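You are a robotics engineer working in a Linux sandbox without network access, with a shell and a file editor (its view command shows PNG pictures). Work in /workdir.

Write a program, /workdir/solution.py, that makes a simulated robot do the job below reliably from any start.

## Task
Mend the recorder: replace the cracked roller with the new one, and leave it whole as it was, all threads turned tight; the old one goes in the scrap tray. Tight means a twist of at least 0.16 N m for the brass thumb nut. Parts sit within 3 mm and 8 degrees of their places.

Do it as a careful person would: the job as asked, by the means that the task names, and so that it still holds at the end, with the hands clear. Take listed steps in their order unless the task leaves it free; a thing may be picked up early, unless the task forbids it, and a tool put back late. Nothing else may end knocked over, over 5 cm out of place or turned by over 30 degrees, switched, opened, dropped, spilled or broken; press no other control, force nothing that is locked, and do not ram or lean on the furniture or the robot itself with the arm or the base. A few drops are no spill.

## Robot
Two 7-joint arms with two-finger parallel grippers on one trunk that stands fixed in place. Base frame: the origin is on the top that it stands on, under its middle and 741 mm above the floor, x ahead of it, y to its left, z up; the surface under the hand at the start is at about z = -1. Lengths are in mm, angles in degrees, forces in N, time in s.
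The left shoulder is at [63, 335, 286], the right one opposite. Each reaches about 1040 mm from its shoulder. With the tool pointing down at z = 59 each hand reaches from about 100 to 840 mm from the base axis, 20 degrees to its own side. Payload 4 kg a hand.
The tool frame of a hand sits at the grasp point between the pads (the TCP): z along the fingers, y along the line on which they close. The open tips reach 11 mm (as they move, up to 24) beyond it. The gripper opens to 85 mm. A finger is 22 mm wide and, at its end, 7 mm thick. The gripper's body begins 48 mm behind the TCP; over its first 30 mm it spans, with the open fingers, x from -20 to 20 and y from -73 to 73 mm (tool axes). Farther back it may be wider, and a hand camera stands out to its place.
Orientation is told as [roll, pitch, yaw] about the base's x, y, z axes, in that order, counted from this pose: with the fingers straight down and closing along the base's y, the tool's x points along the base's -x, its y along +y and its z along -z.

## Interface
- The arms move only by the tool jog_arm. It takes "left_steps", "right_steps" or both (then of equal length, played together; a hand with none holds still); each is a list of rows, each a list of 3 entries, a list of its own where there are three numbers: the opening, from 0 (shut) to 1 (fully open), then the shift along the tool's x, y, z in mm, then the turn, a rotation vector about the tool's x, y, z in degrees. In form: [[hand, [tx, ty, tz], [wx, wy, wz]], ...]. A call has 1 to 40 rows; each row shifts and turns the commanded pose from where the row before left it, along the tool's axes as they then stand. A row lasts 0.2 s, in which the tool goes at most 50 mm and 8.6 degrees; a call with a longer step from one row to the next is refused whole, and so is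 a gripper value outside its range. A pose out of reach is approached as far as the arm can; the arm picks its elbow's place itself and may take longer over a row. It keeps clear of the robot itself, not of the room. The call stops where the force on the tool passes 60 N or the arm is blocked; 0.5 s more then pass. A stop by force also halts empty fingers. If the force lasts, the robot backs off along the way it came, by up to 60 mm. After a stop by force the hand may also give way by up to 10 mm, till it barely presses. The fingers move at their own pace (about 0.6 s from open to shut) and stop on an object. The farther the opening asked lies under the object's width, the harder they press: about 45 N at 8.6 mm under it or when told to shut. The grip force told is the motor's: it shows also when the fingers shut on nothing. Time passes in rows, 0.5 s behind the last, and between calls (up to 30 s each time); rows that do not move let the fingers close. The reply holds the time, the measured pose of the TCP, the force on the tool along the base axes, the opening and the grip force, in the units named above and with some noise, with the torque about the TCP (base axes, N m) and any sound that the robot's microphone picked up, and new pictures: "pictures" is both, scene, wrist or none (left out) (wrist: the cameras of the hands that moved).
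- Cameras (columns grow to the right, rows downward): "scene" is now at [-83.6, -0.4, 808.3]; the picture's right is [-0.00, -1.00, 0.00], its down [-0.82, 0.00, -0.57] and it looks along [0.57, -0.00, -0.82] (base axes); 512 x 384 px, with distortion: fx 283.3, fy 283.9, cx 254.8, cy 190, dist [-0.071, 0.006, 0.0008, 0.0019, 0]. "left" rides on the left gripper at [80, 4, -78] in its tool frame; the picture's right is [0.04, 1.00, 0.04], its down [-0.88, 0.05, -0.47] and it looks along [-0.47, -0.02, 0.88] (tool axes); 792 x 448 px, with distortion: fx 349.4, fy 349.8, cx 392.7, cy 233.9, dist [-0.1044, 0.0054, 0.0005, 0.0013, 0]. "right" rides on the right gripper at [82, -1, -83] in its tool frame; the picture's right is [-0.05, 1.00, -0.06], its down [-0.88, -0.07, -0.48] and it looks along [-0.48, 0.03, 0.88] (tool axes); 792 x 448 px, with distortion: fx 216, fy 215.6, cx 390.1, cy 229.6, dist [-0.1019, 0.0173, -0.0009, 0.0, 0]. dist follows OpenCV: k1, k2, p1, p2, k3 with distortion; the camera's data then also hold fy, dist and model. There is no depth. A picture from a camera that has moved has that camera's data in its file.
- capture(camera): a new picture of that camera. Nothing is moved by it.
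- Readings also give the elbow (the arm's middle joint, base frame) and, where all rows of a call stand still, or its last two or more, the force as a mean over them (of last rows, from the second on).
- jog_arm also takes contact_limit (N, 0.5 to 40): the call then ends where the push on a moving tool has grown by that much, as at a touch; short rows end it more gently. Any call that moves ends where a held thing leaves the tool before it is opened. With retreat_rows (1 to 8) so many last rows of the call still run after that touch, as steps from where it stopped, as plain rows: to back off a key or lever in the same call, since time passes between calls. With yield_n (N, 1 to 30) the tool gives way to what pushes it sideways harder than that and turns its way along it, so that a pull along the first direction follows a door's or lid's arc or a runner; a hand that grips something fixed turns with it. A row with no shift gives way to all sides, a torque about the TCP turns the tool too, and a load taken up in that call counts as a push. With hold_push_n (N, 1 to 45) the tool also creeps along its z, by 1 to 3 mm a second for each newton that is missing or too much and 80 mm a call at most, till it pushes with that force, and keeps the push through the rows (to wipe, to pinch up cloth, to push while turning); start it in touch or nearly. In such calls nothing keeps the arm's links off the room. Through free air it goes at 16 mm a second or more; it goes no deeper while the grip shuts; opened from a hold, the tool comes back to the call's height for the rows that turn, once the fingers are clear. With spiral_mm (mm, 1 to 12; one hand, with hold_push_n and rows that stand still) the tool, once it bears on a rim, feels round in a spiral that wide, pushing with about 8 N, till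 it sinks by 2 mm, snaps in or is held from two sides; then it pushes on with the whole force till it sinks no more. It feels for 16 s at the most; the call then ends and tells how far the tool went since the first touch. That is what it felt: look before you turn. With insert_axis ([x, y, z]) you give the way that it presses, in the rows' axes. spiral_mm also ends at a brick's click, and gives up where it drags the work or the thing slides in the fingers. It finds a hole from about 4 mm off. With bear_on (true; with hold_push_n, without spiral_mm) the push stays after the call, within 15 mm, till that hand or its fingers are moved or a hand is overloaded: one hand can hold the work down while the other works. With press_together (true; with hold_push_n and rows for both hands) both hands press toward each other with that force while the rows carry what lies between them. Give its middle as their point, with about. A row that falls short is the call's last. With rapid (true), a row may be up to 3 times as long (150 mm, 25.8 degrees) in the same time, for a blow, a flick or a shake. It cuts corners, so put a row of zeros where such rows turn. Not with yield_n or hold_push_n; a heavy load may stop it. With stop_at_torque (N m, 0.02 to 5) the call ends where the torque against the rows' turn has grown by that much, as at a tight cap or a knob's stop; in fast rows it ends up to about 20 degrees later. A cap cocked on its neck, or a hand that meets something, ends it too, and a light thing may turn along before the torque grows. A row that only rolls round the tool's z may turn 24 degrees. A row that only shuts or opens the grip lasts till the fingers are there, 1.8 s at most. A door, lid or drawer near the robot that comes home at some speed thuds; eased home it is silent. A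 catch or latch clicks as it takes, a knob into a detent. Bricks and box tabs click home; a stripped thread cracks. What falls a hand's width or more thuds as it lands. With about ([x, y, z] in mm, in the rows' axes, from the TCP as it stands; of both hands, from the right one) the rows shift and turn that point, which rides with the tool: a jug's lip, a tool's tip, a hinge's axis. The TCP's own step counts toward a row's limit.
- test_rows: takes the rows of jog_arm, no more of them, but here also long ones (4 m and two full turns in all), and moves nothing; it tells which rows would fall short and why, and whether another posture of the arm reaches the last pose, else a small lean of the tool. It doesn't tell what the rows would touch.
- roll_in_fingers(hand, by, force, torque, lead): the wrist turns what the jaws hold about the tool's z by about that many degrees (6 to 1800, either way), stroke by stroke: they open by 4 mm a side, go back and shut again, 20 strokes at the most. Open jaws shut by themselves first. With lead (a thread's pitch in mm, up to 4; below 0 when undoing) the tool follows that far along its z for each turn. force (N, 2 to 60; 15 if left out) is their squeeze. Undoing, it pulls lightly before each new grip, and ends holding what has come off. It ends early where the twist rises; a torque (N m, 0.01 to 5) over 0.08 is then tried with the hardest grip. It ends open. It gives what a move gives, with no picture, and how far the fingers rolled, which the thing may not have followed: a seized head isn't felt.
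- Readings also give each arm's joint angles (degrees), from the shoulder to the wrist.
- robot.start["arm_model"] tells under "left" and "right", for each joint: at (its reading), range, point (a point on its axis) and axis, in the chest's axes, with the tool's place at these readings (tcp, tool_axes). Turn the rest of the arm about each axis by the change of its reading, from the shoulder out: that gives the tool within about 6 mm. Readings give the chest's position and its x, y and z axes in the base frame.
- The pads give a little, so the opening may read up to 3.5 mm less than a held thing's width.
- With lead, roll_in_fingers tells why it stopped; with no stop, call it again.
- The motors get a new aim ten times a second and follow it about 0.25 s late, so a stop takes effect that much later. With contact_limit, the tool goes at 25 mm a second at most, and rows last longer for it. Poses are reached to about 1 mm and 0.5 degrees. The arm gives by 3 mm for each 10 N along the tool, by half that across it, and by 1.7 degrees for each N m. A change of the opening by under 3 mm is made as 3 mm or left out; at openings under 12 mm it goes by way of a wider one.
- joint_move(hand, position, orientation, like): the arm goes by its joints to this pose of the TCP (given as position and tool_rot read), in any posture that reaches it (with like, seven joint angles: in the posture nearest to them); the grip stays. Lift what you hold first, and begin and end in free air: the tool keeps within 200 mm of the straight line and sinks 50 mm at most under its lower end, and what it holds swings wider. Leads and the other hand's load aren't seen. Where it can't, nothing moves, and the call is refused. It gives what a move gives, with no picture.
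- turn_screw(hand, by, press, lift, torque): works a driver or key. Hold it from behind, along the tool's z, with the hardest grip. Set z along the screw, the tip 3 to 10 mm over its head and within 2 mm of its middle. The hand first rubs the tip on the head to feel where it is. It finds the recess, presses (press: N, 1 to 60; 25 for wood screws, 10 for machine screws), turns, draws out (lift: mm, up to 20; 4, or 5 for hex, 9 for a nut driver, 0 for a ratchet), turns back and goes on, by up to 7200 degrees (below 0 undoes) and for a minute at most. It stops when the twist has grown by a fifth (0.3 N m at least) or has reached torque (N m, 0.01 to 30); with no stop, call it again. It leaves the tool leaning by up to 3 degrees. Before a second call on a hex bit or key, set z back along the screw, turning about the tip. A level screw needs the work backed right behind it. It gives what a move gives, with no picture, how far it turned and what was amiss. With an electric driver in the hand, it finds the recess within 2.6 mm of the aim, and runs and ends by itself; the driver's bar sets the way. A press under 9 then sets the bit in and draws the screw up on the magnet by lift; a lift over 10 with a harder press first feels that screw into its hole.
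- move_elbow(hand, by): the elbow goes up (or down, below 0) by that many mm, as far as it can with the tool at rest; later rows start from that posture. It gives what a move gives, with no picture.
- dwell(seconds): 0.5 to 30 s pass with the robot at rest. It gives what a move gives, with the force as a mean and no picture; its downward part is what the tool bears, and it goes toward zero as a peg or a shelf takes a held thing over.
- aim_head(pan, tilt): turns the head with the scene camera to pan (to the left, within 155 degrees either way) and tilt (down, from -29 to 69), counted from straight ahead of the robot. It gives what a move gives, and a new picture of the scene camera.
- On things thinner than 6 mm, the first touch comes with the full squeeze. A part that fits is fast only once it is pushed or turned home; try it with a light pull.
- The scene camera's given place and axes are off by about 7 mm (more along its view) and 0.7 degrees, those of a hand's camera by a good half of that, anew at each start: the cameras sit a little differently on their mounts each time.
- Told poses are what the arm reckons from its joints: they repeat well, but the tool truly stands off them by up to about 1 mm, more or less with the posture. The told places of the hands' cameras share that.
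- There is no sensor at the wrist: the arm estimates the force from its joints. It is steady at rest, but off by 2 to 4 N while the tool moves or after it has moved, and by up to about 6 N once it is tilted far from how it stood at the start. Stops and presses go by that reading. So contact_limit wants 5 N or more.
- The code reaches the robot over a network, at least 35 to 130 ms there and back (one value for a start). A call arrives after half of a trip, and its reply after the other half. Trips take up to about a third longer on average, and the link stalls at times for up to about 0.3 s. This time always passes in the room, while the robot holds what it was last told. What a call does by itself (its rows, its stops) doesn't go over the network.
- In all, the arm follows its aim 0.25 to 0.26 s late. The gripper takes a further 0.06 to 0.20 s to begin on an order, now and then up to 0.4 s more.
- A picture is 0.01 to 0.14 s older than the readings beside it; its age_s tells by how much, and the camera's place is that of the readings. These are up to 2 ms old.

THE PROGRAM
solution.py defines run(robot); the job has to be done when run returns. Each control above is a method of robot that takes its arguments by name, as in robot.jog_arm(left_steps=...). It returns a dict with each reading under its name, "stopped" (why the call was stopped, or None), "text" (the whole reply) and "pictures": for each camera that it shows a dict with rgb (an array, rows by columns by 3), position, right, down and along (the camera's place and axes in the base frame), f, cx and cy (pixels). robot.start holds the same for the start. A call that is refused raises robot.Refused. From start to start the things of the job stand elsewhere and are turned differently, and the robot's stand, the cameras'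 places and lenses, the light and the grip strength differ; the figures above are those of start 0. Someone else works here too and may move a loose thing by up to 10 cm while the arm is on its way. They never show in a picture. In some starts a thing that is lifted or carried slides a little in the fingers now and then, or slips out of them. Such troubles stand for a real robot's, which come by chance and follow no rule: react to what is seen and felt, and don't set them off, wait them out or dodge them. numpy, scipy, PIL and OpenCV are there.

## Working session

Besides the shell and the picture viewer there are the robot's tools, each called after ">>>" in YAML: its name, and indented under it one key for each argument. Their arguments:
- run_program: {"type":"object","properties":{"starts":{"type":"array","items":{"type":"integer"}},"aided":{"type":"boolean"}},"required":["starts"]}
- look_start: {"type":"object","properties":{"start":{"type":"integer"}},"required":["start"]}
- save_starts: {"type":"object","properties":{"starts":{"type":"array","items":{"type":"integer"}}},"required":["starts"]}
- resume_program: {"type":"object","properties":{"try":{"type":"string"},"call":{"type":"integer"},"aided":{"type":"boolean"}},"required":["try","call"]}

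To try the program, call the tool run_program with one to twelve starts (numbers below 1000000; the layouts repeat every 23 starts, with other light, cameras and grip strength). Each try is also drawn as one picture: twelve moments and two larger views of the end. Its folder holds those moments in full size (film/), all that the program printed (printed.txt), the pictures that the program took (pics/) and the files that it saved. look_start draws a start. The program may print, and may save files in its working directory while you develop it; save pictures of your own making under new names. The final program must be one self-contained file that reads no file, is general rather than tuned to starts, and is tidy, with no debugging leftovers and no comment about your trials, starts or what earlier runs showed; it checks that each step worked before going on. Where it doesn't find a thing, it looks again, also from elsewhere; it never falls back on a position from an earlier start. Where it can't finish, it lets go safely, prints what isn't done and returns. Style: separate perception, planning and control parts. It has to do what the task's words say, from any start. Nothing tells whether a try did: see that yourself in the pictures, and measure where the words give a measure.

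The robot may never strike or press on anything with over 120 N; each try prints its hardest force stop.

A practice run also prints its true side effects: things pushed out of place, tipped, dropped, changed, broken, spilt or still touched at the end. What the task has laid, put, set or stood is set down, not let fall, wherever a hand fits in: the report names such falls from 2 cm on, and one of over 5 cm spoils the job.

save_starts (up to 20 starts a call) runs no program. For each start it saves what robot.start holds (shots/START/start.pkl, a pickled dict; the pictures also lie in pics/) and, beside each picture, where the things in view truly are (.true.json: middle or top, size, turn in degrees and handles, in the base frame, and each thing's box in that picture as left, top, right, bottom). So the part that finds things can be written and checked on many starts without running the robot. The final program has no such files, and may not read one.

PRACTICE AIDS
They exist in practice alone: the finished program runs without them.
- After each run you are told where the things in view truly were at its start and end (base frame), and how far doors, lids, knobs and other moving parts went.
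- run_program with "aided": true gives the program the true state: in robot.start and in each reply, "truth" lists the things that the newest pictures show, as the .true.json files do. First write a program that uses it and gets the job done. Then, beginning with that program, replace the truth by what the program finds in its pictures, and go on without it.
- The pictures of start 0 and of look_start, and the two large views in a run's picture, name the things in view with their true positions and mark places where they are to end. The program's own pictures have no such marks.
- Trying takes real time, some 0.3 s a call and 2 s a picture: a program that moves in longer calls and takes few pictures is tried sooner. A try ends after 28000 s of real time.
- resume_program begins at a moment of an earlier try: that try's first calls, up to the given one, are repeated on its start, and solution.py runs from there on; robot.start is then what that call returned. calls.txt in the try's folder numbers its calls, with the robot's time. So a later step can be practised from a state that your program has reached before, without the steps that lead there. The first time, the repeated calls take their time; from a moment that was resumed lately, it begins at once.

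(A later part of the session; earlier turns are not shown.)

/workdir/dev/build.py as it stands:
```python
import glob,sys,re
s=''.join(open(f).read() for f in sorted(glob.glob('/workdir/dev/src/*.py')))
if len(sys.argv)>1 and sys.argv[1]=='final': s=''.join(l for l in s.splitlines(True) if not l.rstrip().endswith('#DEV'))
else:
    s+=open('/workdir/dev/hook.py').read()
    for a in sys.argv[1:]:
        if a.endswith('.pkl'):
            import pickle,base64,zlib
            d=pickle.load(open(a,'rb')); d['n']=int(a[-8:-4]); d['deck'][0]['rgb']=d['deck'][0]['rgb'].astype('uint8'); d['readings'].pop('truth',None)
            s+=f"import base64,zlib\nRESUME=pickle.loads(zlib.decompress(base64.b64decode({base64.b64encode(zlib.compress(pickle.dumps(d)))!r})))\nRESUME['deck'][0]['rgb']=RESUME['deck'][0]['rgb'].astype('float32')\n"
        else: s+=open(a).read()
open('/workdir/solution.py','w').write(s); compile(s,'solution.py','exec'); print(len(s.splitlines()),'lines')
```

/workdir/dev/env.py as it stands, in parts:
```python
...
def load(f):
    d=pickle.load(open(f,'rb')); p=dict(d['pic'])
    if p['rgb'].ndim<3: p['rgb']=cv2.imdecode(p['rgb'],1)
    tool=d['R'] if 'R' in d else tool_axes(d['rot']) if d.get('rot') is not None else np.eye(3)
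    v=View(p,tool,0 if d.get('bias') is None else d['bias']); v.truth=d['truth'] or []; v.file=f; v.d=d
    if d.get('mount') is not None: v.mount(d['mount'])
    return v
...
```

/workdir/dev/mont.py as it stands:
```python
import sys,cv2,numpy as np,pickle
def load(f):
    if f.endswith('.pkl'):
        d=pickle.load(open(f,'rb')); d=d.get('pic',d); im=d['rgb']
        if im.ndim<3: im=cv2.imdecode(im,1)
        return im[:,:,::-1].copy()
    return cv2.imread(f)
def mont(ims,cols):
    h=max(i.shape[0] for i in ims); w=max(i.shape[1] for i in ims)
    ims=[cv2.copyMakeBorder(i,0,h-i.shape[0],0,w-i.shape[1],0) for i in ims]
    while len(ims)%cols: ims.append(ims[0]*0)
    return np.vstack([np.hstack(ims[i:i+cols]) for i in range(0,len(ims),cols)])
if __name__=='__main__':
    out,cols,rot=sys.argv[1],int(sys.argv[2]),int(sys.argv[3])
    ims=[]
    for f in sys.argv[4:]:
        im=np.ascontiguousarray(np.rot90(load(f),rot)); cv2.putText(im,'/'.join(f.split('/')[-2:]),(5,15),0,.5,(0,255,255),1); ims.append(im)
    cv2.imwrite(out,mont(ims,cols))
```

View /workdir/start0/pics/000_scene.png

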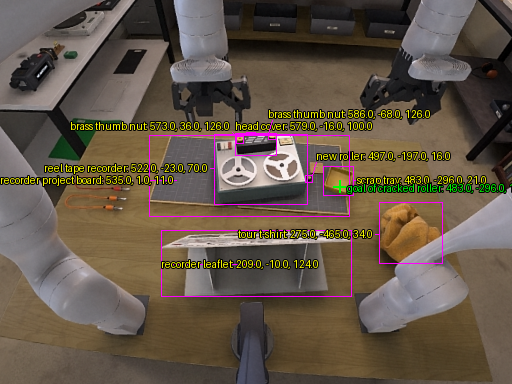

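```bash
cd /workdir && cat > tmp/y1.py <<'E'
exec(open('/workdir/dev/env.py').read())
fs=sorted(glob.glob('runs/040_start0/v*.pkl'))
W=[(f,pickle.load(open(f,'rb'))['where']) for f in fs[:60]]
a=[f for f,w in W if 'view_deck' in w][0]; b=[f for f,w in W if 'map_mat' in w][0]
cv2.imwrite('tmp/s.png',np.vstack([load(f).rgb[:,:,::-1] for f in (a,b)]).astype(np.uint8))
for t in load(a).truth: print(t)
E
python tmp/y1.py | cut -c1-420
```

```text
{'name': 'new roller', 'centre': [497.0, -197.0, 16.0], 'size': [22.0, 22.0, 11.0], 'yaw': -45.0, 'tilt': 0, 'foot_top_z': [10.0, 21.0]}
{'name': 'head cover', 'centre': [579.0, -16.0, 100.0], 'size': [131.0, 45.0, 39.0], 'yaw': 97.0, 'tilt': 0, 'foot_top_z': [80.0, 120.0]}
{'name': 'brass thumb nut', 'centre': [586.0, -68.0, 126.0], 'size': [22.0, 21.0, 12.0], 'yaw': 97.0, 'tilt': 0, 'foot_top_z': [120.0, 132.0]}
{'name': 'brass thumb nut', 'centre': [573.0, 36.0, 126.0], 'size': [22.0, 21.0, 12.0], 'yaw': 97.0, 'tilt': 0, 'foot_top_z': [120.0, 132.0]}
{'name': 'reel scrap', 'top': [483.0, -296.0, 14.0], 'size': [87.0, 74.0], 'yaw': 156.0}
{'name': 'reel tape recorder', 'centre': [522.0, -23.0, 70.0], 'size': [281.0, 216.0, 119.0], 'yaw': 97.0, 'tilt': 0, 'foot_top_z': [10.0, 129.0]}
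{'name': 'recorder project board', 'centre': [535.0, 1.0, 11.0], 'size': [656.0, 300.0, 24.0], 'yaw': 85.0, 'tilt': 0, 'foot_top_z': [-1.0, 23.0]}
{'name': 'scrap tray', 'centre': [483.0, -296.0, 21.0], 'size': [93.0, 80.0, 21.0], 'yaw': 156.0, 'tilt': 0, 'foot_top_z': [10.0, 31.0]}
{'name': 'recorder leaflet', 'centre': [209.0, -10.0, 124.0], 'size': [395.0, 181.0, 249.0], 'yaw': 92.0, 'tilt': 0, 'foot_top_z': [-1.0, 248.0]}
{'name': 'tour t-shirt', 'centre': [275.0, -465.0, 34.0], 'corners': [[178.0, -454.0, 30.0], [281.0, -588.0, 4.0], [386.0, -505.0, 1.0], [231.0, -374.0, 58.0]], 'top_z': 101.0, 'own_corners': [[255.0, -403.0, 0.0], [298.0, -457.0, 0.0], [255.0, -569.0, 0.0], [234.0, -485.0, 0.0]], 'lies_open': 0.17, 'neck': [251.0, -478.0, 75.0]}
```

View /workdir/tmp/s.png

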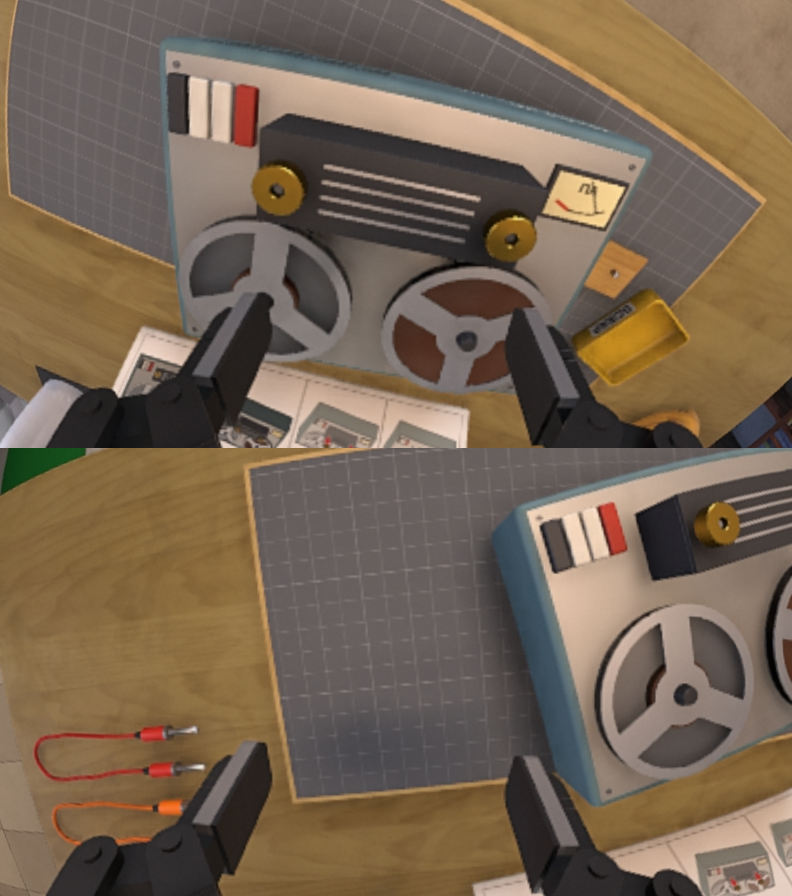

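```bash
cd /workdir && python dev/build.py && cat dev/audit.py
```

```text
1685 lines
exec(open('/workdir/dev/env.py').read())
import re
for d in sorted(sum([glob.glob(p) for p in sys.argv[1:]],[]),key=lambda s:int(s.split('start')[1])):
    L=open(d+'/notes.txt').read().splitlines(); out=[]; step=''
    for l in L:
        if ' == ' in l: step=' '.join(l.split()[4:])
        if 'SETBACK' in l: out.append(f"{l.split()[0]} {step}: "+re.search(r"\(.(.*).\)",l).group(1)[-26:])
    tw=[]; cur=None
    for l in L:
        if ' twist ' in l: cur=f"{float(l.split()[4]):.0f}:{l.split()[5]}"
        if ' == ' in l and cur: tw.append(cur); cur=None
    n=[int(l.split()[0]) for l in L if ' == ' in l and 'fit cover' in l]; inner={}
    if n:
        for f in sorted(glob.glob(d+'/v*.pkl')):
            if int(f.split('/v')[-1][:4])>n[0]: break
            D=pickle.load(open(f,'rb'))
            for p in (NEW_ROLLER,SPACER,CAP):
                for t in D['truth'] or []:
                    if t['name']==TN[p] and D['state']: inner[p.name[:3]]=f"{np.linalg.norm(t['centre']-thaw(D['state']).seat(p).origin):.1f}/{t['tilt']}"
    heard=' '.join(sorted({x for l in L for x in re.findall(r'heard: (?:an? )?([a-z]+(?: [a-z]+)?)',l)}))
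    print(d[5:],tw,*[f'{k} {v}' for k,v in inner.items()],'|',heard,'|','; '.join(out))
```

>>> run_program:
  starts: [100,101,102,103,104,105,106,107,108,109,110,111]
  aided: true

```text
start 100: the program ran to its end; ended at 1840 s after 873 calls; force stops 0; side effects: none; picture: runs/042_start100/film.png
truly, at the start (base frame, mm): head cover middle [569.0, 24.0, 95.0], turned 85.0 degrees; brass thumb nut middle [565.0, -28.0, 121.0], turned 85.0 degrees; brass thumb nut middle [573.0, 75.0, 121.0], turned 85.0 degrees; reel scrap top [443.0, -193.0, 10.0], turned 147.0 degrees; scrap tray middle [443.0, -193.0, 17.0], turned 147.0 degrees; recorder leaflet middle [232.0, -61.0, 124.0], turned 92.0 degrees; reel tape recorder middle [512.0, 28.0, 65.0], turned 85.0 degrees; recorder project board middle [517.0, 36.0, 7.0], turned 92.0 degrees; tour t-shirt middle [318.0, -459.0, 30.0], its own corners (two of the hem, then the upper outer ends) [[291.0, -400.0, -4.0], [340.0, -448.0, -4.0], [311.0, -565.0, -3.0], [279.0, -484.0, -4.0]], the middle of its top edge [296.0, -475.0, 72.0], 17% lying open
truly, at the end (base frame, mm): new roller middle [572.0, 40.0, 86.0], turned 104.0 degrees; roller spacer middle [382.0, 275.0, 10.0], turned 23.0 degrees; head cover middle [614.0, 252.0, 26.0], turned 85.0 degrees; roller cap middle [523.0, 268.0, 11.0], turned 125.0 degrees; brass thumb nut middle [483.0, 228.0, 12.0], turned 61.0 degrees; brass thumb nut middle [532.0, 223.0, 12.0], turned 39.0 degrees; cracked roller middle [444.0, -193.0, 16.0], turned -39.0 degrees; reel scrap top [444.0, -194.0, 10.0], turned 147.0 degrees; tour t-shirt middle [318.0, -459.0, 30.0], its own corners (two of the hem, then the upper outer ends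) [[291.0, -400.0, -4.0], [340.0, -448.0, -4.0], [311.0, -565.0, -3.0], [279.0, -484.0, -4.0]], the middle of its top edge [296.0, -475.0, 72.0], 17% lying open; red patch plug middle [429.0, 472.0, 2.0], turned -28.0 degrees; red patch plug middle [393.0, 471.0, 2.0], turned -171.0 degrees; orange patch plug middle [354.0, 470.0, 2.0], turned -5.0 degrees; orange patch plug middle [318.0, 468.0, 2.0], turned -166.0 degrees; red patch lead middle [406.0, 581.0, -2.0]; orange patch lead middle [331.0, 579.0, -2.0]; scrap tray middle [444.0, -194.0, 17.0], turned 147.0 degrees
Could not fit the spacer: the spacer is nowhere to be seen. Not done: fit the spacer, press on the cap, fit the cover, screw on the left nut, screw on the right nut, free hands.

start 101: the program ran to its end; ended at 1839 s after 1057 calls; force stops 0; side effects: none; picture: runs/042_start101/film.png
truly, at the start (base frame, mm): new roller middle [527.0, -193.0, 15.0], turned 164.0 degrees; head cover middle [570.0, 32.0, 98.0], turned 90.0 degrees; brass thumb nut middle [570.0, -20.0, 123.0], turned 90.0 degrees; brass thumb nut middle [570.0, 84.0, 123.0], turned 90.0 degrees; reel scrap top [659.0, -183.0, 13.0], turned -110.0 degrees; scrap tray middle [659.0, -183.0, 20.0], turned -110.0 degrees; tour t-shirt middle [330.0, -444.0, 33.0], its own corners (two of the hem, then the upper outer ends) [[304.0, -385.0, -1.0], [353.0, -434.0, -1.0], [322.0, -550.0, -1.0], [292.0, -470.0, -1.0]], the middle of its top edge [309.0, -461.0, 75.0], 17% lying open; recorder leaflet middle [211.0, 57.0, 128.0], turned 83.0 degrees; reel tape recorder middle [513.0, 32.0, 68.0], turned 90.0 degrees; recorder project board middle [537.0, 47.0, 10.0], turned 91.0 degrees
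truly, at the end (base frame, mm): head cover middle [571.0, 31.0, 98.0], turned 90.0 degrees; brass thumb nut middle [570.0, -20.0, 123.0], turned 155.0 degrees; brass thumb nut middle [571.0, 84.0, 124.0], turned 87.0 degrees; cracked roller middle [657.0, -179.0, 19.0], turned 59.0 degrees; reel scrap top [659.0, -182.0, 13.0], turned -110.0 degrees; tour t-shirt middle [330.0, -444.0, 33.0], its own corners (two of the hem, then the upper outer ends) [[304.0, -385.0, -1.0], [353.0, -434.0, -1.0], [322.0, -550.0, -1.0], [292.0, -470.0, -1.0]], the middle of its top edge [309.0, -461.0, 75.0], 17% lying open; red patch plug middle [419.0, 486.0, 4.0], turned -168.0 degrees; red patch plug middle [455.0, 487.0, 4.0], turned -40.0 degrees; orange patch plug middle [379.0, 485.0, 4.0], turned -8.0 degrees; orange patch plug middle [344.0, 484.0, 4.0], turned -160.0 degrees; red patch lead middle [434.0, 594.0, 1.0]; orange patch lead middle [358.0, 593.0, 1.0]
The new roller is in, the recorder is whole again and the cracked roller is in the scrap tray.

start 102: the program ran to its end; ended at 1591 s after 1043 calls; force stops 0; side effects: none; picture: runs/042_start102/film.png
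truly, at the start (base frame, mm): new roller middle [568.0, -303.0, 11.0], turned 84.0 degrees; head cover middle [572.0, -14.0, 97.0], turned 85.0 degrees; brass thumb nut middle [567.0, -68.0, 124.0], turned 85.0 degrees; brass thumb nut middle [577.0, 39.0, 124.0], turned 85.0 degrees; reel scrap top [434.0, -224.0, 9.0], turned -163.0 degrees; recorder leaflet middle [206.0, 56.0, 120.0], turned 81.0 degrees; reel tape recorder middle [513.0, -9.0, 66.0], turned 85.0 degrees; scrap tray middle [434.0, -224.0, 16.0], turned -163.0 degrees; tour t-shirt middle [281.0, -494.0, 29.0], its own corners (two of the hem, then the upper outer ends) [[258.0, -433.0, -4.0], [304.0, -485.0, -4.0], [266.0, -599.0, -4.0], [241.0, -517.0, -5.0]], the middle of its top edge [258.0, -509.0, 71.0], 17% lying open; recorder project board middle [516.0, -15.0, 7.0], turned 88.0 degrees
truly, at the end (base frame, mm): head cover middle [572.0, -15.0, 97.0], turned 84.0 degrees; brass thumb nut middle [568.0, -68.0, 124.0], turned -144.0 degrees; brass thumb nut middle [578.0, 39.0, 124.0], turned -28.0 degrees; cracked roller middle [435.0, -223.0, 15.0], turned 1.0 degrees; reel scrap top [434.0, -224.0, 9.0], turned -163.0 degrees; red patch plug middle [424.0, 427.0, 1.0], turned -178.0 degrees; red patch plug middle [459.0, 426.0, 1.0], turned -16.0 degrees; tour t-shirt middle [281.0, -494.0, 29.0], its own corners (two of the hem, then the upper outer ends) [[258.0, -433.0, -4.0], [304.0, -485.0, -4.0], [266.0, -599.0, -4.0], [241.0, -517.0, -5.0]], the middle of its top edge [258.0, -509.0, 71.0], 17% lying open; orange patch plug middle [345.0, 428.0, 1.0], turned 1.0 degrees; orange patch plug middle [354.0, 389.0, 1.0], turned 166.0 degrees; orange patch lead middle [378.0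, 512.0, -3.0]; red patch lead middle [446.0, 537.0, -3.0]; scrap tray middle [434.0, -224.0, 16.0], turned -163.0 degrees
The new roller is in, the recorder is whole again and the cracked roller is in the scrap tray.

start 103: the program ran to its end; ended at 1449 s after 883 calls; force stops 0; side effects: none; picture: runs/042_start103/film.png
truly, at the start (base frame, mm): new roller middle [562.0, -203.0, 14.0], turned -9.0 degrees; head cover middle [566.0, -29.0, 101.0], turned 86.0 degrees; brass thumb nut middle [562.0, -84.0, 128.0], turned 86.0 degrees; brass thumb nut middle [569.0, 25.0, 128.0], turned 86.0 degrees; reel scrap top [435.0, -296.0, 12.0], turned -164.0 degrees; scrap tray middle [435.0, -296.0, 18.0], turned -164.0 degrees; recorder leaflet middle [198.0, 8.0, 122.0], turned 97.0 degrees; reel tape recorder middle [505.0, -26.0, 70.0], turned 86.0 degrees; recorder project board middle [514.0, -21.0, 9.0], turned 86.0 degrees; tour t-shirt middle [264.0, -492.0, 31.0], its own corners (two of the hem, then the upper outer ends) [[244.0, -430.0, -2.0], [287.0, -484.0, -2.0], [246.0, -596.0, -2.0], [224.0, -513.0, -3.0]], the middle of its top edge [241.0, -506.0, 73.0], 17% lying open
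truly, at the end (base frame, mm): head cover middle [564.0, -31.0, 101.0], turned 86.0 degrees; brass thumb nut middle [561.0, -84.0, 128.0], turned 16.0 degrees; brass thumb nut middle [568.0, 25.0, 128.0], turned 107.0 degrees; cracked roller middle [434.0, -296.0, 17.0], turned 6.0 degrees; reel scrap top [434.0, -296.0, 12.0], turned -164.0 degrees; red patch plug middle [435.0, 424.0, 3.0], turned -176.0 degrees; orange patch plug middle [396.0, 427.0, 3.0], turned -12.0 degrees; red patch plug middle [471.0, 422.0, 3.0], turned -32.0 degrees; orange patch plug middle [361.0, 429.0, 3.0], turned -173.0 degrees; tour t-shirt middle [264.0, -492.0, 31.0], its own corners (two of the hem, then the upper outer ends) [[244.0, -430.0, -2.0], [287.0, -484.0, -2.0], [246.0, -596.0, -2.0], [224.0, -513.0, -3.0]], the middle of its top edge [241.0, -506.0, 73.0], 17% lying open; red patch lead middle [461.0, 534.0, -1.0]; orange patch lead middle [385.0, 539.0, -1.0]; scrap tray middle [434.0, -296.0, 18.0], turned -164.0 degrees
The new roller is in, the recorder is whole again and the cracked roller is in the scrap tray.

start 104: the program ran to its end; ended at 1717 s after 1198 calls; force stops 0; side effects: none; picture: runs/042_start104/film.png
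truly, at the start (base frame, mm): new roller middle [527.0, -248.0, 10.0], turned -169.0 degrees; head cover middle [572.0, -1.0, 98.0], turned 83.0 degrees; brass thumb nut middle [565.0, -56.0, 126.0], turned 83.0 degrees; brass thumb nut middle [578.0, 54.0, 126.0], turned 83.0 degrees; reel scrap top [439.0, -213.0, 8.0], turned -105.0 degrees; reel tape recorder middle [511.0, 6.0, 66.0], turned 83.0 degrees; recorder leaflet middle [241.0, 23.0, 120.0], turned 94.0 degrees; recorder project board middle [544.0, 18.0, 5.0], turned 89.0 degrees; scrap tray middle [439.0, -213.0, 15.0], turned -105.0 degrees; tour t-shirt middle [316.0, -463.0, 27.0], its own corners (two of the hem, then the upper outer ends) [[292.0, -403.0, -7.0], [338.0, -454.0, -7.0], [302.0, -569.0, -7.0], [276.0, -487.0, -7.0]], the middle of its top edge [293.0, -478.0, 69.0], 17% lying open
truly, at the end (base frame, mm): head cover middle [573.0, -2.0, 98.0], turned 83.0 degrees; brass thumb nut middle [565.0, -56.0, 126.0], turned -7.0 degrees; brass thumb nut middle [579.0, 54.0, 126.0], turned 124.0 degrees; cracked roller middle [439.0, -211.0, 14.0], turned 19.0 degrees; reel scrap top [440.0, -214.0, 8.0], turned -105.0 degrees; tour t-shirt middle [316.0, -463.0, 27.0], its own corners (two of the hem, then the upper outer ends) [[292.0, -403.0, -7.0], [338.0, -454.0, -7.0], [302.0, -569.0, -7.0], [276.0, -487.0, -7.0]], the middle of its top edge [293.0, -478.0, 69.0], 17% lying open; red patch plug middle [445.0, 460.0, -1.0], turned -173.0 degrees; orange patch plug middle [406.0, 461.0, -1.0], turned -10.0 degrees; red patch plug middle [481.0, 459.0, -1.0], turned -32.0 degrees; orange patch plug middle [370.0, 462.0, -1.0], turned -169.0 degrees; red patch lead middle [466.0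, 570.0, -5.0]; orange patch lead middle [390.0, 572.0, -5.0]; scrap tray middle [440.0, -214.0, 15.0], turned -105.0 degrees
The new roller is in, the recorder is whole again and the cracked roller is in the scrap tray.

start 105: the program ran to its end; ended at 1388 s after 869 calls; force stops 0; side effects: none; picture: runs/042_start105/film.png
truly, at the start (base frame, mm): new roller middle [627.0, -152.0, 14.0], turned -44.0 degrees; head cover middle [552.0, 78.0, 97.0], turned 94.0 degrees; brass thumb nut middle [556.0, 26.0, 123.0], turned 94.0 degrees; brass thumb nut middle [548.0, 130.0, 123.0], turned 94.0 degrees; reel scrap top [606.0, -256.0, 12.0], turned 158.0 degrees; reel tape recorder middle [495.0, 73.0, 67.0], turned 94.0 degrees; recorder leaflet middle [200.0, -19.0, 121.0], turned 89.0 degrees; scrap tray middle [606.0, -256.0, 19.0], turned 158.0 degrees; recorder project board middle [517.0, 59.0, 9.0], turned 95.0 degrees; tour t-shirt middle [345.0, -446.0, 32.0], its own corners (two of the hem, then the upper outer ends) [[315.0, -388.0, -1.0], [367.0, -434.0, -1.0], [344.0, -552.0, -1.0], [309.0, -474.0, -2.0]], the middle of its top edge [325.0, -463.0, 74.0], 17% lying open
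truly, at the end (base frame, mm): head cover middle [555.0, 77.0, 97.0], turned 94.0 degrees; brass thumb nut middle [558.0, 25.0, 123.0], turned 163.0 degrees; brass thumb nut middle [550.0, 129.0, 123.0], turned -20.0 degrees; cracked roller middle [606.0, -255.0, 18.0], turned 99.0 degrees; reel scrap top [608.0, -256.0, 12.0], turned 158.0 degrees; tour t-shirt middle [345.0, -446.0, 32.0], its own corners (two of the hem, then the upper outer ends) [[315.0, -388.0, -1.0], [367.0, -434.0, -1.0], [344.0, -552.0, -1.0], [309.0, -474.0, -2.0]], the middle of its top edge [325.0, -463.0, 74.0], 17% lying open; red patch plug middle [398.0, 472.0, 4.0], turned -148.0 degrees; red patch plug middle [408.0, 522.0, 4.0], turned -125.0 degrees; orange patch plug middle [327.0, 485.0, 4.0], turned 5.0 degrees; orange patch plug middle [292.0, 481.0, 4.0], turned -160.0 degrees; red patch lead middle [307.0, 547.0, 5.0]; orange patch lead middle [299.0, 591.0, 0.0]
The new roller is in, the recorder is whole again and the cracked roller is in the scrap tray.

start 106: the program ran to its end; ended at 1497 s after 950 calls; force stops 0; side effects: none; picture: runs/042_start106/film.png
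truly, at the start (base frame, mm): new roller middle [527.0, -122.0, 19.0], turned -22.0 degrees; head cover middle [544.0, 76.0, 101.0], turned 109.0 degrees; brass thumb nut middle [561.0, 26.0, 127.0], turned 109.0 degrees; brass thumb nut middle [527.0, 126.0, 127.0], turned 109.0 degrees; reel scrap top [530.0, -237.0, 14.0], turned -32.0 degrees; reel tape recorder middle [489.0, 57.0, 70.0], turned 109.0 degrees; recorder project board middle [494.0, 72.0, 11.0], turned 97.0 degrees; recorder leaflet middle [198.0, 64.0, 122.0], turned 92.0 degrees; scrap tray middle [530.0, -237.0, 20.0], turned -32.0 degrees
truly, at the end (base frame, mm): head cover middle [546.0, 75.0, 101.0], turned 109.0 degrees; brass thumb nut middle [562.0, 26.0, 127.0], turned -160.0 degrees; brass thumb nut middle [528.0, 126.0, 127.0], turned -167.0 degrees; cracked roller middle [530.0, -238.0, 20.0], turned 101.0 degrees; reel scrap top [530.0, -237.0, 14.0], turned -32.0 degrees; tour t-shirt middle [335.0, -437.0, 34.0], its own corners (two of the hem, then the upper outer ends) [[303.0, -380.0, 0.0], [356.0, -425.0, 0.0], [337.0, -543.0, 0.0], [299.0, -466.0, 0.0]], the middle of its top edge [315.0, -455.0, 76.0], 17% lying open; red patch plug middle [369.0, 501.0, 6.0], turned -28.0 degrees; red patch plug middle [334.0, 496.0, 6.0], turned -164.0 degrees; orange patch plug middle [295.0, 492.0, 6.0], turned -3.0 degrees; orange patch plug middle [259.0, 487.0, 6.0], turned -157.0 degrees; red patch lead middle [338.0, 607.0, 2.0]; scrap tray middle [530.0, -237.0, 20.0], turned -32.0 degrees; orange patch lead middle [263.0, 598.0, 2.0]
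The new roller is in, the recorder is whole again and the cracked roller is in the scrap tray.

start 107: the program ran to its end; ended at 1592 s after 1048 calls; force stops 0; side effects: none; picture: runs/042_start107/film.png
truly, at the start (base frame, mm): new roller middle [634.0, -91.0, 17.0], turned -167.0 degrees; head cover middle [517.0, -5.0, 104.0], turned 87.0 degrees; brass thumb nut middle [514.0, -59.0, 130.0], turned 87.0 degrees; brass thumb nut middle [520.0, 48.0, 130.0], turned 87.0 degrees; reel scrap top [435.0, -219.0, 15.0], turned 174.0 degrees; scrap tray middle [435.0, -219.0, 22.0], turned 174.0 degrees; recorder leaflet middle [214.0, -32.0, 129.0], turned 93.0 degrees; reel tape recorder middle [457.0, -2.0, 72.0], turned 87.0 degrees; tour t-shirt middle [263.0, -478.0, 34.0], its own corners (two of the hem, then the upper outer ends) [[241.0, -417.0, 1.0], [286.0, -470.0, 1.0], [248.0, -583.0, 1.0], [223.0, -501.0, 0.0]], the middle of its top edge [241.0, -493.0, 76.0], 17% lying open; recorder project board middle [500.0, 0.0, 12.0], turned 88.0 degrees
truly, at the end (base frame, mm): head cover middle [517.0, -7.0, 104.0], turned 86.0 degrees; brass thumb nut middle [514.0, -61.0, 130.0], turned 148.0 degrees; brass thumb nut middle [521.0, 47.0, 130.0], turned -68.0 degrees; cracked roller middle [434.0, -219.0, 21.0], turned -11.0 degrees; reel scrap top [435.0, -220.0, 15.0], turned 174.0 degrees; red patch plug middle [447.0, 425.0, 6.0], turned 116.0 degrees; red patch plug middle [424.0, 488.0, 6.0], turned 129.0 degrees; orange patch plug middle [369.0, 446.0, 6.0], turned -10.0 degrees; tour t-shirt middle [263.0, -478.0, 34.0], its own corners (two of the hem, then the upper outer ends) [[241.0, -417.0, 1.0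], [286.0, -470.0, 1.0], [248.0, -583.0, 1.0], [223.0, -501.0, 0.0]], the middle of its top edge [241.0, -493.0, 76.0], 17% lying open; orange patch plug middle [333.0, 447.0, 6.0], turned -167.0 degrees; red patch lead middle [431.0, 546.0, 5.0]; orange patch lead middle [354.0, 555.0, 2.0]; scrap tray middle [435.0, -220.0, 22.0], turned 174.0 degrees
The new roller is in, the recorder is whole again and the cracked roller is in the scrap tray.

start 108: the program ran to its end; ended at 1569 s after 937 calls; force stops 0; side effects: none; picture: runs/042_start108/film.png
truly, at the start (base frame, mm): new roller middle [563.0, -330.0, 17.0], turned 103.0 degrees; head cover middle [539.0, -42.0, 104.0], turned 87.0 degrees; brass thumb nut middle [537.0, -98.0, 131.0], turned 87.0 degrees; brass thumb nut middle [542.0, 13.0, 131.0], turned 87.0 degrees; reel scrap top [443.0, -301.0, 12.0], turned 41.0 degrees; reel tape recorder middle [478.0, -39.0, 71.0], turned 87.0 degrees; scrap tray middle [443.0, -301.0, 19.0], turned 41.0 degrees; recorder project board middle [514.0, -53.0, 9.0], turned 93.0 degrees; recorder leaflet middle [182.0, 35.0, 122.0], turned 90.0 degrees; tour t-shirt middle [318.0, -548.0, 31.0], its own corners (two of the hem, then the upper outer ends) [[291.0, -490.0, -2.0], [341.0, -538.0, -2.0], [312.0, -655.0, -2.0], [281.0, -575.0, -3.0]], the middle of its top edge [297.0, -565.0, 73.0], 17% lying open
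truly, at the end (base frame, mm): head cover middle [540.0, -44.0, 104.0], turned 87.0 degrees; brass thumb nut middle [537.0, -98.0, 131.0], turned 52.0 degrees; brass thumb nut middle [543.0, 13.0, 131.0], turned -149.0 degrees; cracked roller middle [444.0, -301.0, 18.0], turned 19.0 degrees; reel scrap top [444.0, -301.0, 12.0], turned 41.0 degrees; red patch plug middle [418.0, 390.0, 8.0], turned -2.0 degrees; tour t-shirt middle [318.0, -548.0, 31.0], its own corners (two of the hem, then the upper outer ends) [[291.0, -490.0, -2.0], [341.0, -538.0, -2.0], [312.0, -655.0, -2.0], [281.0, -575.0, -3.0]], the middle of its top edge [297.0, -565.0, 73.0], 17% lying open; red patch lead middle [435.0, 468.0, 0.0]; red patch plug middle [410.0, 360.0, 3.0], turned 152.0 degrees; orange patch lead middle [325.0, 459.0, -1.0]; orange patch plug middle [352.0, 352.0, 3.0], turned -124.0 degrees; scrap tray middle [444.0, -301.0, 19.0], turned 41.0 degrees; orange patch plug middle [299.0, 348.0, 3.0], turned -170.0 degrees
The new roller is in, the recorder is whole again and the cracked roller is in the scrap tray.

start 109: the program ran to its end; ended at 1520 s after 919 calls; force stops 0; side effects: none; picture: runs/042_start109/film.png
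truly, at the start (base frame, mm): new roller middle [604.0, -230.0, 11.0], turned -13.0 degrees; head cover middle [571.0, -54.0, 96.0], turned 90.0 degrees; brass thumb nut middle [572.0, -107.0, 122.0], turned 90.0 degrees; brass thumb nut middle [571.0, 0.0, 122.0], turned 90.0 degrees; reel scrap top [413.0, -266.0, 9.0], turned -94.0 degrees; scrap tray middle [413.0, -266.0, 16.0], turned -94.0 degrees; recorder leaflet middle [188.0, -36.0, 125.0], turned 88.0 degrees; reel tape recorder middle [512.0, -54.0, 65.0], turned 90.0 degrees; tour t-shirt middle [265.0, -509.0, 29.0], its own corners (two of the hem, then the upper outer ends) [[246.0, -447.0, -5.0], [289.0, -501.0, -5.0], [246.0, -613.0, -5.0], [225.0, -530.0, -5.0]], the middle of its top edge [242.0, -523.0, 70.0], 17% lying open; recorder project board middle [521.0, -41.0, 6.0], turned 86.0 degrees
truly, at the end (base frame, mm): head cover middle [573.0, -55.0, 96.0], turned 90.0 degrees; brass thumb nut middle [573.0, -108.0, 122.0], turned -77.0 degrees; brass thumb nut middle [572.0, -1.0, 122.0], turned 51.0 degrees; cracked roller middle [416.0, -265.0, 15.0], turned 10.0 degrees; reel scrap top [414.0, -266.0, 9.0], turned -94.0 degrees; orange patch plug middle [408.0, 411.0, 0.0], turned -14.0 degrees; red patch plug middle [447.0, 408.0, 0.0], turned -172.0 degrees; orange patch plug middle [373.0, 413.0, 0.0], turned -166.0 degrees; red patch plug middle [483.0, 405.0, 0.0], turned -48.0 degrees; tour t-shirt middle [265.0, -509.0, 29.0], its own corners (two of the hem, then the upper outer ends) [[246.0, -447.0, -5.0], [289.0, -501.0, -5.0], [246.0, -613.0, -5.0], [225.0, -530.0, -5.0]], the middle of its top edge [242.0, -523.0, 70.0], 17% lying open; orange patch lead middle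 [398.0, 520.0, -4.0]; red patch lead middle [474.0, 514.0, -4.0]; scrap tray middle [414.0, -266.0, 16.0], turned -94.0 degrees
The new roller is in, the recorder is whole again and the cracked roller is in the scrap tray.

start 110: the program ran to its end; ended at 1514 s after 938 calls; force stops 0; side effects: none; picture: runs/042_start110/film.png
truly, at the start (base frame, mm): head cover middle [610.0, 156.0, 104.0], turned 86.0 degrees; brass thumb nut middle [607.0, 102.0, 130.0], turned 86.0 degrees; brass thumb nut middle [614.0, 210.0, 130.0], turned 86.0 degrees; reel scrap top [507.0, -147.0, 16.0], turned 22.0 degrees; recorder leaflet middle [270.0, 296.0, 128.0], turned 73.0 degrees; reel tape recorder middle [550.0, 160.0, 72.0], turned 86.0 degrees; scrap tray middle [507.0, -147.0, 23.0], turned 22.0 degrees; tour t-shirt middle [285.0, -295.0, 34.0], its own corners (two of the hem, then the upper outer ends) [[268.0, -232.0, 0.0], [309.0, -288.0, 0.0], [262.0, -398.0, 0.0], [244.0, -314.0, 0.0]], the middle of its top edge [262.0, -308.0, 75.0], 17% lying open
truly, at the end (base frame, mm): head cover middle [612.0, 155.0, 104.0], turned 86.0 degrees; brass thumb nut middle [607.0, 102.0, 130.0], turned 157.0 degrees; brass thumb nut middle [614.0, 210.0, 130.0], turned 130.0 degrees; cracked roller middle [506.0, -146.0, 22.0], turned 13.0 degrees; reel scrap top [507.0, -148.0, 16.0], turned 22.0 degrees; recorder leaflet middle [270.0, 296.0, 128.0], turned 73.0 degrees; tour t-shirt middle [285.0, -295.0, 34.0], its own corners (two of the hem, then the upper outer ends) [[268.0, -232.0, 0.0], [309.0, -288.0, 0.0], [262.0, -398.0, 0.0], [244.0, -314.0, 0.0]], the middle of its top edge [262.0, -308.0, 75.0], 17% lying open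; red patch plug middle [557.0, 558.0, 5.0], turned -171.0 degrees; orange patch plug middle [385.0, 623.0, 5.0], turned -158.0 degrees; orange patch plug middle [456.0, 670.0, 5.0], turned 21.0 degrees; red patch lead middle [512.0, 675.0, 1.0]
The new roller is in, the recorder is whole again and the cracked roller is in the scrap tray.

start 111: the program ran to its end; ended at 1487 s after 889 calls; force stops 0; side effects: none; picture: runs/042_start111/film.png
truly, at the start (base frame, mm): new roller middle [627.0, -78.0, 14.0], turned 95.0 degrees; head cover middle [575.0, 143.0, 100.0], turned 78.0 degrees; brass thumb nut middle [564.0, 91.0, 127.0], turned 78.0 degrees; brass thumb nut middle [586.0, 195.0, 127.0], turned 78.0 degrees; reel scrap top [549.0, -159.0, 15.0], turned 161.0 degrees; recorder leaflet middle [199.0, 44.0, 126.0], turned 88.0 degrees; reel tape recorder middle [517.0, 155.0, 69.0], turned 78.0 degrees; scrap tray middle [549.0, -160.0, 22.0], turned 161.0 degrees; recorder project board middle [540.0, 142.0, 10.0], turned 86.0 degrees; tour t-shirt middle [288.0, -328.0, 32.0], its own corners (two of the hem, then the upper outer ends) [[267.0, -266.0, -1.0], [311.0, -320.0, -1.0], [269.0, -432.0, -1.0], [247.0, -349.0, -2.0]], the middle of its top edge [265.0, -342.0, 74.0], 17% lying open
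truly, at the end (base frame, mm): head cover middle [577.0, 143.0, 100.0], turned 78.0 degrees; brass thumb nut middle [565.0, 91.0, 127.0], turned -50.0 degrees; brass thumb nut middle [587.0, 196.0, 127.0], turned -34.0 degrees; cracked roller middle [550.0, -161.0, 21.0], turned -36.0 degrees; reel scrap top [550.0, -161.0, 15.0], turned 160.0 degrees; tour t-shirt middle [288.0, -328.0, 32.0], its own corners (two of the hem, then the upper outer ends) [[267.0, -266.0, -1.0], [311.0, -320.0, -1.0], [269.0, -432.0, -1.0], [247.0, -349.0, -2.0]], the middle of its top edge [265.0, -342.0, 74.0], 17% lying open; orange patch plug middle [424.0, 590.0, 4.0], turned -12.0 degrees; orange patch plug middle [389.0, 593.0, 4.0], turned -172.0 degrees; red patch plug middle [466.0, 604.0, 4.0], turned -20.0 degrees; red patch plug middle [543.0, 600.0, 4.0], turned -7.0 degrees
The new roller is in, the recorder is whole again and the cracked roller is in the scrap tray.
```

```bash
cd /workdir && python dev/audit.py 'runs/042_*' | cut -c1-420; grep -n -A40 'fit spacer' runs/042_start100/notes.txt | cut -c1-210 | head -70
```

```text
042_start100 [] | pop | 454 fit spacer: it is not where it was; 579 fit spacer: it is not where it was; 652 fit spacer: it sticks; 713 fit spacer: it is not where it was
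042_start101 ['4:0.341', '4:0.343'] new 2.0/0 cap 1.5/0 spa 1.3/0 | pop snap thud | 132 unscrew left nut: slipped out of the fingers; 199 unscrew left nut: it is not where it was; 601 screw_on left nut: it sticks; 602 screw_on left nut: slipped out of the fingers; 631 screw_on left nut: it sticks; 669 screw_on left nut: it sticks; 707 screw_on left nut: it sticks; 750 screw_on left nut: it is not where it was
042_start102 ['10:0.35', '7:0.327'] new 0.3/0 cap 0.7/0 spa 0.2/0 | pop snap | 381 fit spacer: ers did not get hold of it
042_start103 ['4:0.41', '5:0.395'] new 1.5/0 cap 1.5/0 spa 1.6/0 | pop snap | 
042_start104 ['12:0.325', '12:0.218'] new 1.2/0 cap 1.2/0 spa 0.5/0 | pop snap | 
042_start105 ['5:0.493', '5:0.432'] new 1.0/0 cap 1.0/0 spa 1.1/0 | pop snap | 
042_start106 ['5:0.518', '5:0.49'] new 0.3/0 cap 0.9/0 spa 0.9/0 | pop snap | 
042_start107 ['10:0.4', '7:0.367'] new 0.8/0 cap 0.8/0 spa 0.8/0 | pop snap | 518 screw_on left nut: it is not where it was
042_start108 ['4:0.324', '7:0.403'] new 0.6/0 cap 0.4/0 spa 0.6/0 | pop snap | 
042_start109 ['4:0.368', '5:0.433'] new 1.2/0 cap 0.3/0 spa 0.3/0 | pop snap | 290 take_off cover: slipped out of the fingers
042_start110 ['5:0.333', '5:0.333'] new 1.1/0 cap 0.5/0 spa 0.5/0 | pop snap | 
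042_start111 ['5:0.514', '4:0.355'] new 0.9/0 cap 0.8/0 spa 0.8/0 | pop snap | 417 fit spacer: ers did not get hold of it
39:430 772 == 9 fit spacer
40-438 784 close spacer None ('true', array([ 240., -210., -106.]), 0) 16
41-438 784     0.36 [508.29 266.82  10.35] 102 [ 0.04  0.1   1.    0.02 -0.32] [ 0.04  0.01  1.   -0.2   0.11]
42-447 808 close spacer None ('true', array([ 240., -210., -106.]), 0) 8
43-447 808     0.3 [509.31 275.42  19.75] 129 [ 0.07  0.05  1.    0.07 -0.82] [ 0.    0.15  0.   -1.1   0.  ]
44-454 823 close spacer None ('true', array([ 240., -210., -106.]), 0) 5
45-454 823     0.37 [510.06 271.89   8.98] 89 [ 0.09  0.05  1.   -0.1  -0.07] [ 0.08  0.02  1.   -0.37  0.07]
46-454 823 SETBACK Setback('it is not where it was') persist>fit>put_on>fetch>pick_up
47-464 841 search spacer None ('true', array([ 239., -211., -106.]), 0) 5
48-471 864 felt spacer False -7.3 (array([-190.9 ,  234.86,  -84.8 ]), 0)
49-477 870 search spacer None ('true', array([ 239., -211., -106.]), 0) 16
50-482 887 search spacer None ('true', array([ 239., -211., -106.]), 0) 16
51-487 902 search spacer None ('true', array([ 239., -211., -106.]), 0) 16
52-493 919 search spacer None ('true', array([ 239., -211., -106.]), 0) 16
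53-493 919  lead spacer (array([-125.,   35.,  -40.]), 0) ('true', array([ 212.04, -377.35,   65.21]), 0) 1
54-501 934 close spacer None ('true', array([ 239., -211., -106.]), 0) 16
55-501 934     1.14 [ 595.33 -104.53   74.45] 0 [ 0.17  0.11  1.   -0.2   1.  ] [ 0.22  0.1   1.   -0.19  0.88]
56-508 951 close spacer None ('true', array([ 239., -211., -106.]), 0) 16
57-508 951     1.08 [582.76 -82.37  75.59] 103 [0.25 0.16 1.   0.13 0.27] [ 0.05  0.39  1.    0.06 -0.65]
58-515 969 close spacer None ('true', array([ 239., -211., -106.]), 0) 16
59-515 969     1.11 [ 594.69 -103.66   73.66] 0 [ 0.16  0.12  1.   -0.03  0.85] [ 0.17  0.28  1.   -0.26  0.85]
60-523 1000 search spacer None ('true', array([ 239., -211., -106.]), 0) 31
61-530 1022 search spacer None ('true', array([ 239., -211., -106.]), 0) 16
62-530 1022  lead spacer (array([-127.,   36.,  -40.]), 0) ('true', array([ 213.42, -379.41,   64.58]), 0) 2
63-535 1031 close spacer None None 16
64-535 1031     1.23 [582.74 -85.03  76.04] 100 [ 0.17  0.31  1.   -1.64 -0.  ] [ 0.27  0.13  1.   -0.03  0.36]
65-542 1048 close spacer None None 16
66-542 1048     1.26 [ 595.13 -103.66   74.03] 0 [ 0.37  0.13  1.   -0.21  0.85] [ 0.25  0.18  1.   -0.11  0.85]
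67-549 1065 close spacer None ('true', array([ 239., -211., -106.]), 0) 16
68-549 1065     1.31 [ 594.96 -103.42   73.95] 0 [0.19 0.11 1.   0.01 0.85] [ 0.22  0.25  1.   -0.28  0.85]
69-555 1086 search spacer None ('true', array([ 239., -211., -106.]), 0) 30
70-555 1086  lead spacer (array([-68., -97., -25.]), 0) ('true', array([  86.96, -311.09,   79.73]), 0) 11
71-560 1098 close spacer (array([-69., -97., -24.]), 0) ('true', array([  86.66, -311.84,   80.92]), 0) 3
72-565 1104 close spacer None ('true', array([ 239., -211., -106.]), 0) 16
73-565 1104     0.71 [468.37 -37.32  84.14] 0 [0.   0.03 1.   0.1  1.  ] [0.59 0.06 1.   0.13 0.88]
74-572 1121 close spacer None None 12
75-572 1121     0.34 [470.34 -35.33  88.55] 0 [0.24 0.08 1.   0.29 0.86] [ 0.1   0.11  1.   -0.39  0.84]
76-579 1136 close spacer None ('true', array([ 239., -211., -106.]), 0) 16
77-579 1136     0.89 [468.52 -37.22  91.28] 0 [ 0.66  0.08  0.   -0.11  0.85] [ 0.28  0.06  1.   -0.24  0.85]
78-579 1136 SETBACK Setback('it is not where it was') persist>fit>put_on>fetch>pick_up
79-590 1165 search spacer None ('true', array([ 240., -211., -106.]), 0) 16
```

```bash
cd /workdir && awk '$1>=570 && $1<=800' runs/042_start101/notes.txt | grep -v '^[0-9]* [0-9]*     ' | cut -c1-190 | head -50; for s in 102 111; do grep -B3 -A3 SETBACK runs/042_start$s/notes.txt | cut -c1-170; done
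```

```text
570 1065 close left nut (array([ 119.,  146., -118.]), 0) ('true', array([-1.06,  0.1 , -4.17]), 180) 1
576 1074 picked left nut l w 21.6 [-0.45  0.   21.37] 0 (array([ 2.03, -0.04, -4.17]), 179)
583 1088 set down left nut [246.77 -54.67] [  0.   0. 128.] True [-0.06 -0.55 -2.73]
590 1096 close left nut (array([ 246.,  -55., -107.]), 0) ('true', array([-2.34,  0.67, -4.86]), 180) 1
600 1108 picked left nut l w 22.1 [-1.03 -0.   22.06] 0 (array([ 2.43, -0.61, -4.86]), 180)
601 1111 SETBACK Setback('it sticks') persist>screw_on>start_thread>put_on>fetch>pick_up
602 1114   ! free_hands>lift>feel_to stopped in row 10 (left hand): the held thing left the tool
602 1114 SETBACK Slip('it slipped out of the fingers') persist>free_hands>lift>feel_to>shift>jog>note
611 1127 search left nut None ('true', array([ 246.,  -54., -103.]), 180) 1
611 1127  lead left nut (array([ 246.,  -54., -103.]), 0) ('true', array([-0.94,  0.36,  0.03]), 180) 1
616 1135 close left nut (array([ 246.,  -56., -108.]), 0) ('true', array([-2.47,  0.77, -4.97]), 180) 1
621 1140 close left nut (array([ 246.,  -56., -108.]), 0) ('true', array([-2.32,  0.73, -5.01]), 180) 1
630 1151 picked left nut l w 22.1 [-1.11 -0.   22.5 ] 0 (array([ 2.35, -0.33, -4.99]), 180)
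631 1154 SETBACK Setback('it sticks') persist>screw_on>start_thread>put_on>fetch>pick_up
638 1168 set down left nut [246.97 -54.27] [  0.   0. 128.] True [-0.06  0.37 -3.78]
649 1183 search left nut None ('true', array([ 247.,  -53., -103.]), 180) 1
649 1183  lead left nut (array([ 246.,  -53., -103.]), 0) ('true', array([-0.5 , -0.36, -0.11]), 180) 1
654 1191 close left nut (array([ 247.,  -55., -107.]), 0) ('true', array([-1.88,  0.08, -4.75]), 180) 1
659 1197 close left nut (array([ 247.,  -55., -107.]), 0) ('true', array([-1.87,  0.01, -4.78]), 180) 1
668 1209 picked left nut l w 22.1 [-0.93  0.   22.08] 0 (array([ 1.87, -0.32, -4.77]), 180)
669 1212 SETBACK Setback('it sticks') persist>screw_on>start_thread>put_on>fetch>pick_up
676 1225 set down left nut [246.85 -54.52] [  0.   0. 128.] True [ 0.35 -0.07 -3.5 ]
687 1240 search left nut None ('true', array([ 245.,  -53., -103.]), 180) 1
687 1240  lead left nut (array([ 246.,  -53., -103.]), 0) ('true', array([-0.32,  0.18, -0.31]), 180) 1
692 1247 close left nut (array([ 246.,  -55., -108.]), 0) ('true', array([-1.92,  0.66, -5.56]), 180) 1
697 1253 close left nut (array([ 246.,  -55., -107.]), 0) ('true', array([-1.62,  0.86, -4.72]), 180) 1
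706 1264 picked left nut l w 21.1 [ 0.11 -0.   22.22] 0 (array([ 1.97,  0.16, -4.72]), 180)
707 1267 SETBACK Setback('it sticks') persist>screw_on>start_thread>put_on>fetch>pick_up
714 1280 set down left nut [246.77 -54.67] [  0.   0. 128.] True [ 1.09 -0.4  -3.67]
726 1295 search left nut None ('true', array([ 245.,  -52., -103.]), 180) 1
726 1295  lead left nut (array([ 245.,  -52., -103.]), 0) ('true', array([-0.47, -0.19, -0.49]), 180) 1
731 1303 close left nut (array([ 246.,  -53., -107.]), 0) ('true', array([-1.7 ,  0.22, -4.68]), 180) 1
736 1308 close left nut None ('true', array([ 199.,  -54., -103.]), 0) 3
743 1320 close left nut None ('true', array([ 199.,  -54., -103.]), 0) 0
750 1329 close left nut None ('true', array([ 199.,  -54., -103.]), 0) 0
750 1329 SETBACK Setback('it is not where it was') persist>screw_on>start_thread>put_on>fetch>pick_up
760 1343 search left nut None ('true', array([ 199.,  -54., -103.]), 0) 0
760 1343  lead left nut (array([ 185.,   -0., -103.]), 0) ('true', array([-0.36,  0.18, -0.2 ]), 180) 1
766 1355 close left nut (array([ 185.,   -0., -105.]), 0) ('true', array([-0.15,  0.07, -2.26]), 180) 1
771 1360 close left nut (array([ 185.,   -0., -105.]), 0) ('true', array([-0.21, -0.03, -2.16]), 180) 1
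778 1369 picked left nut l w 21.1 [ 0.63  0.   20.16] 0 (array([ 0.01, -0.96, -1.16]), 180)
786 1381 over the post left nut l w 21.1 [ 0.63  0.   20.16] 0 (array([ 0.34,  0.23, -1.76]), 180)
788 1385 put on left nut True [-0.02  0.56 -0.29]
366 659 == 9 fit spacer
374 670 close spacer (array([ 243.,  -46., -107.]), 0) ('true', array([-0.09, -0.27, -1.95]), 0) 1
379 676 pick failed False 9.9 [-0.26 -0.19  0.24]
381 679 SETBACK Setback('the fingers did not get hold of it') persist>fit>put_on>fetch>pick_up>take_hold
391 694 search spacer None ('true', array([ 211.,   -3., -105.]), 0) 1
391 694  lead spacer (array([ 211.,   -2., -107.]), 0) ('true', array([ 0.62,  0.3 , -1.26]), 0) 1
396 704 close spacer (array([ 212.,   -3., -108.]), 0) ('true', array([-0.14,  0.68, -2.24]), 0) 1
400 728 == 9 fit spacer
409 739 close spacer (array([ 246.,  -49., -107.]), 0) ('true', array([ 0.13,  0.14, -0.84]), 0) 1
415 747 pick failed False 10.4 [0.4  0.24 0.35]
417 749 SETBACK Setback('the fingers did not get hold of it') persist>fit>put_on>fetch>pick_up>take_hold
427 764 search spacer None ('true', array([ 304.,  -17., -106.]), 0) 1
427 764  lead spacer (array([ 305.,  -16., -107.]), 0) ('true', array([ 0.45,  0.64, -0.98]), 0) 1
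432 773 close spacer (array([ 305.,  -17., -106.]), 0) ('true', array([ 0.05,  0.22, -0.31]), 0) 1
```

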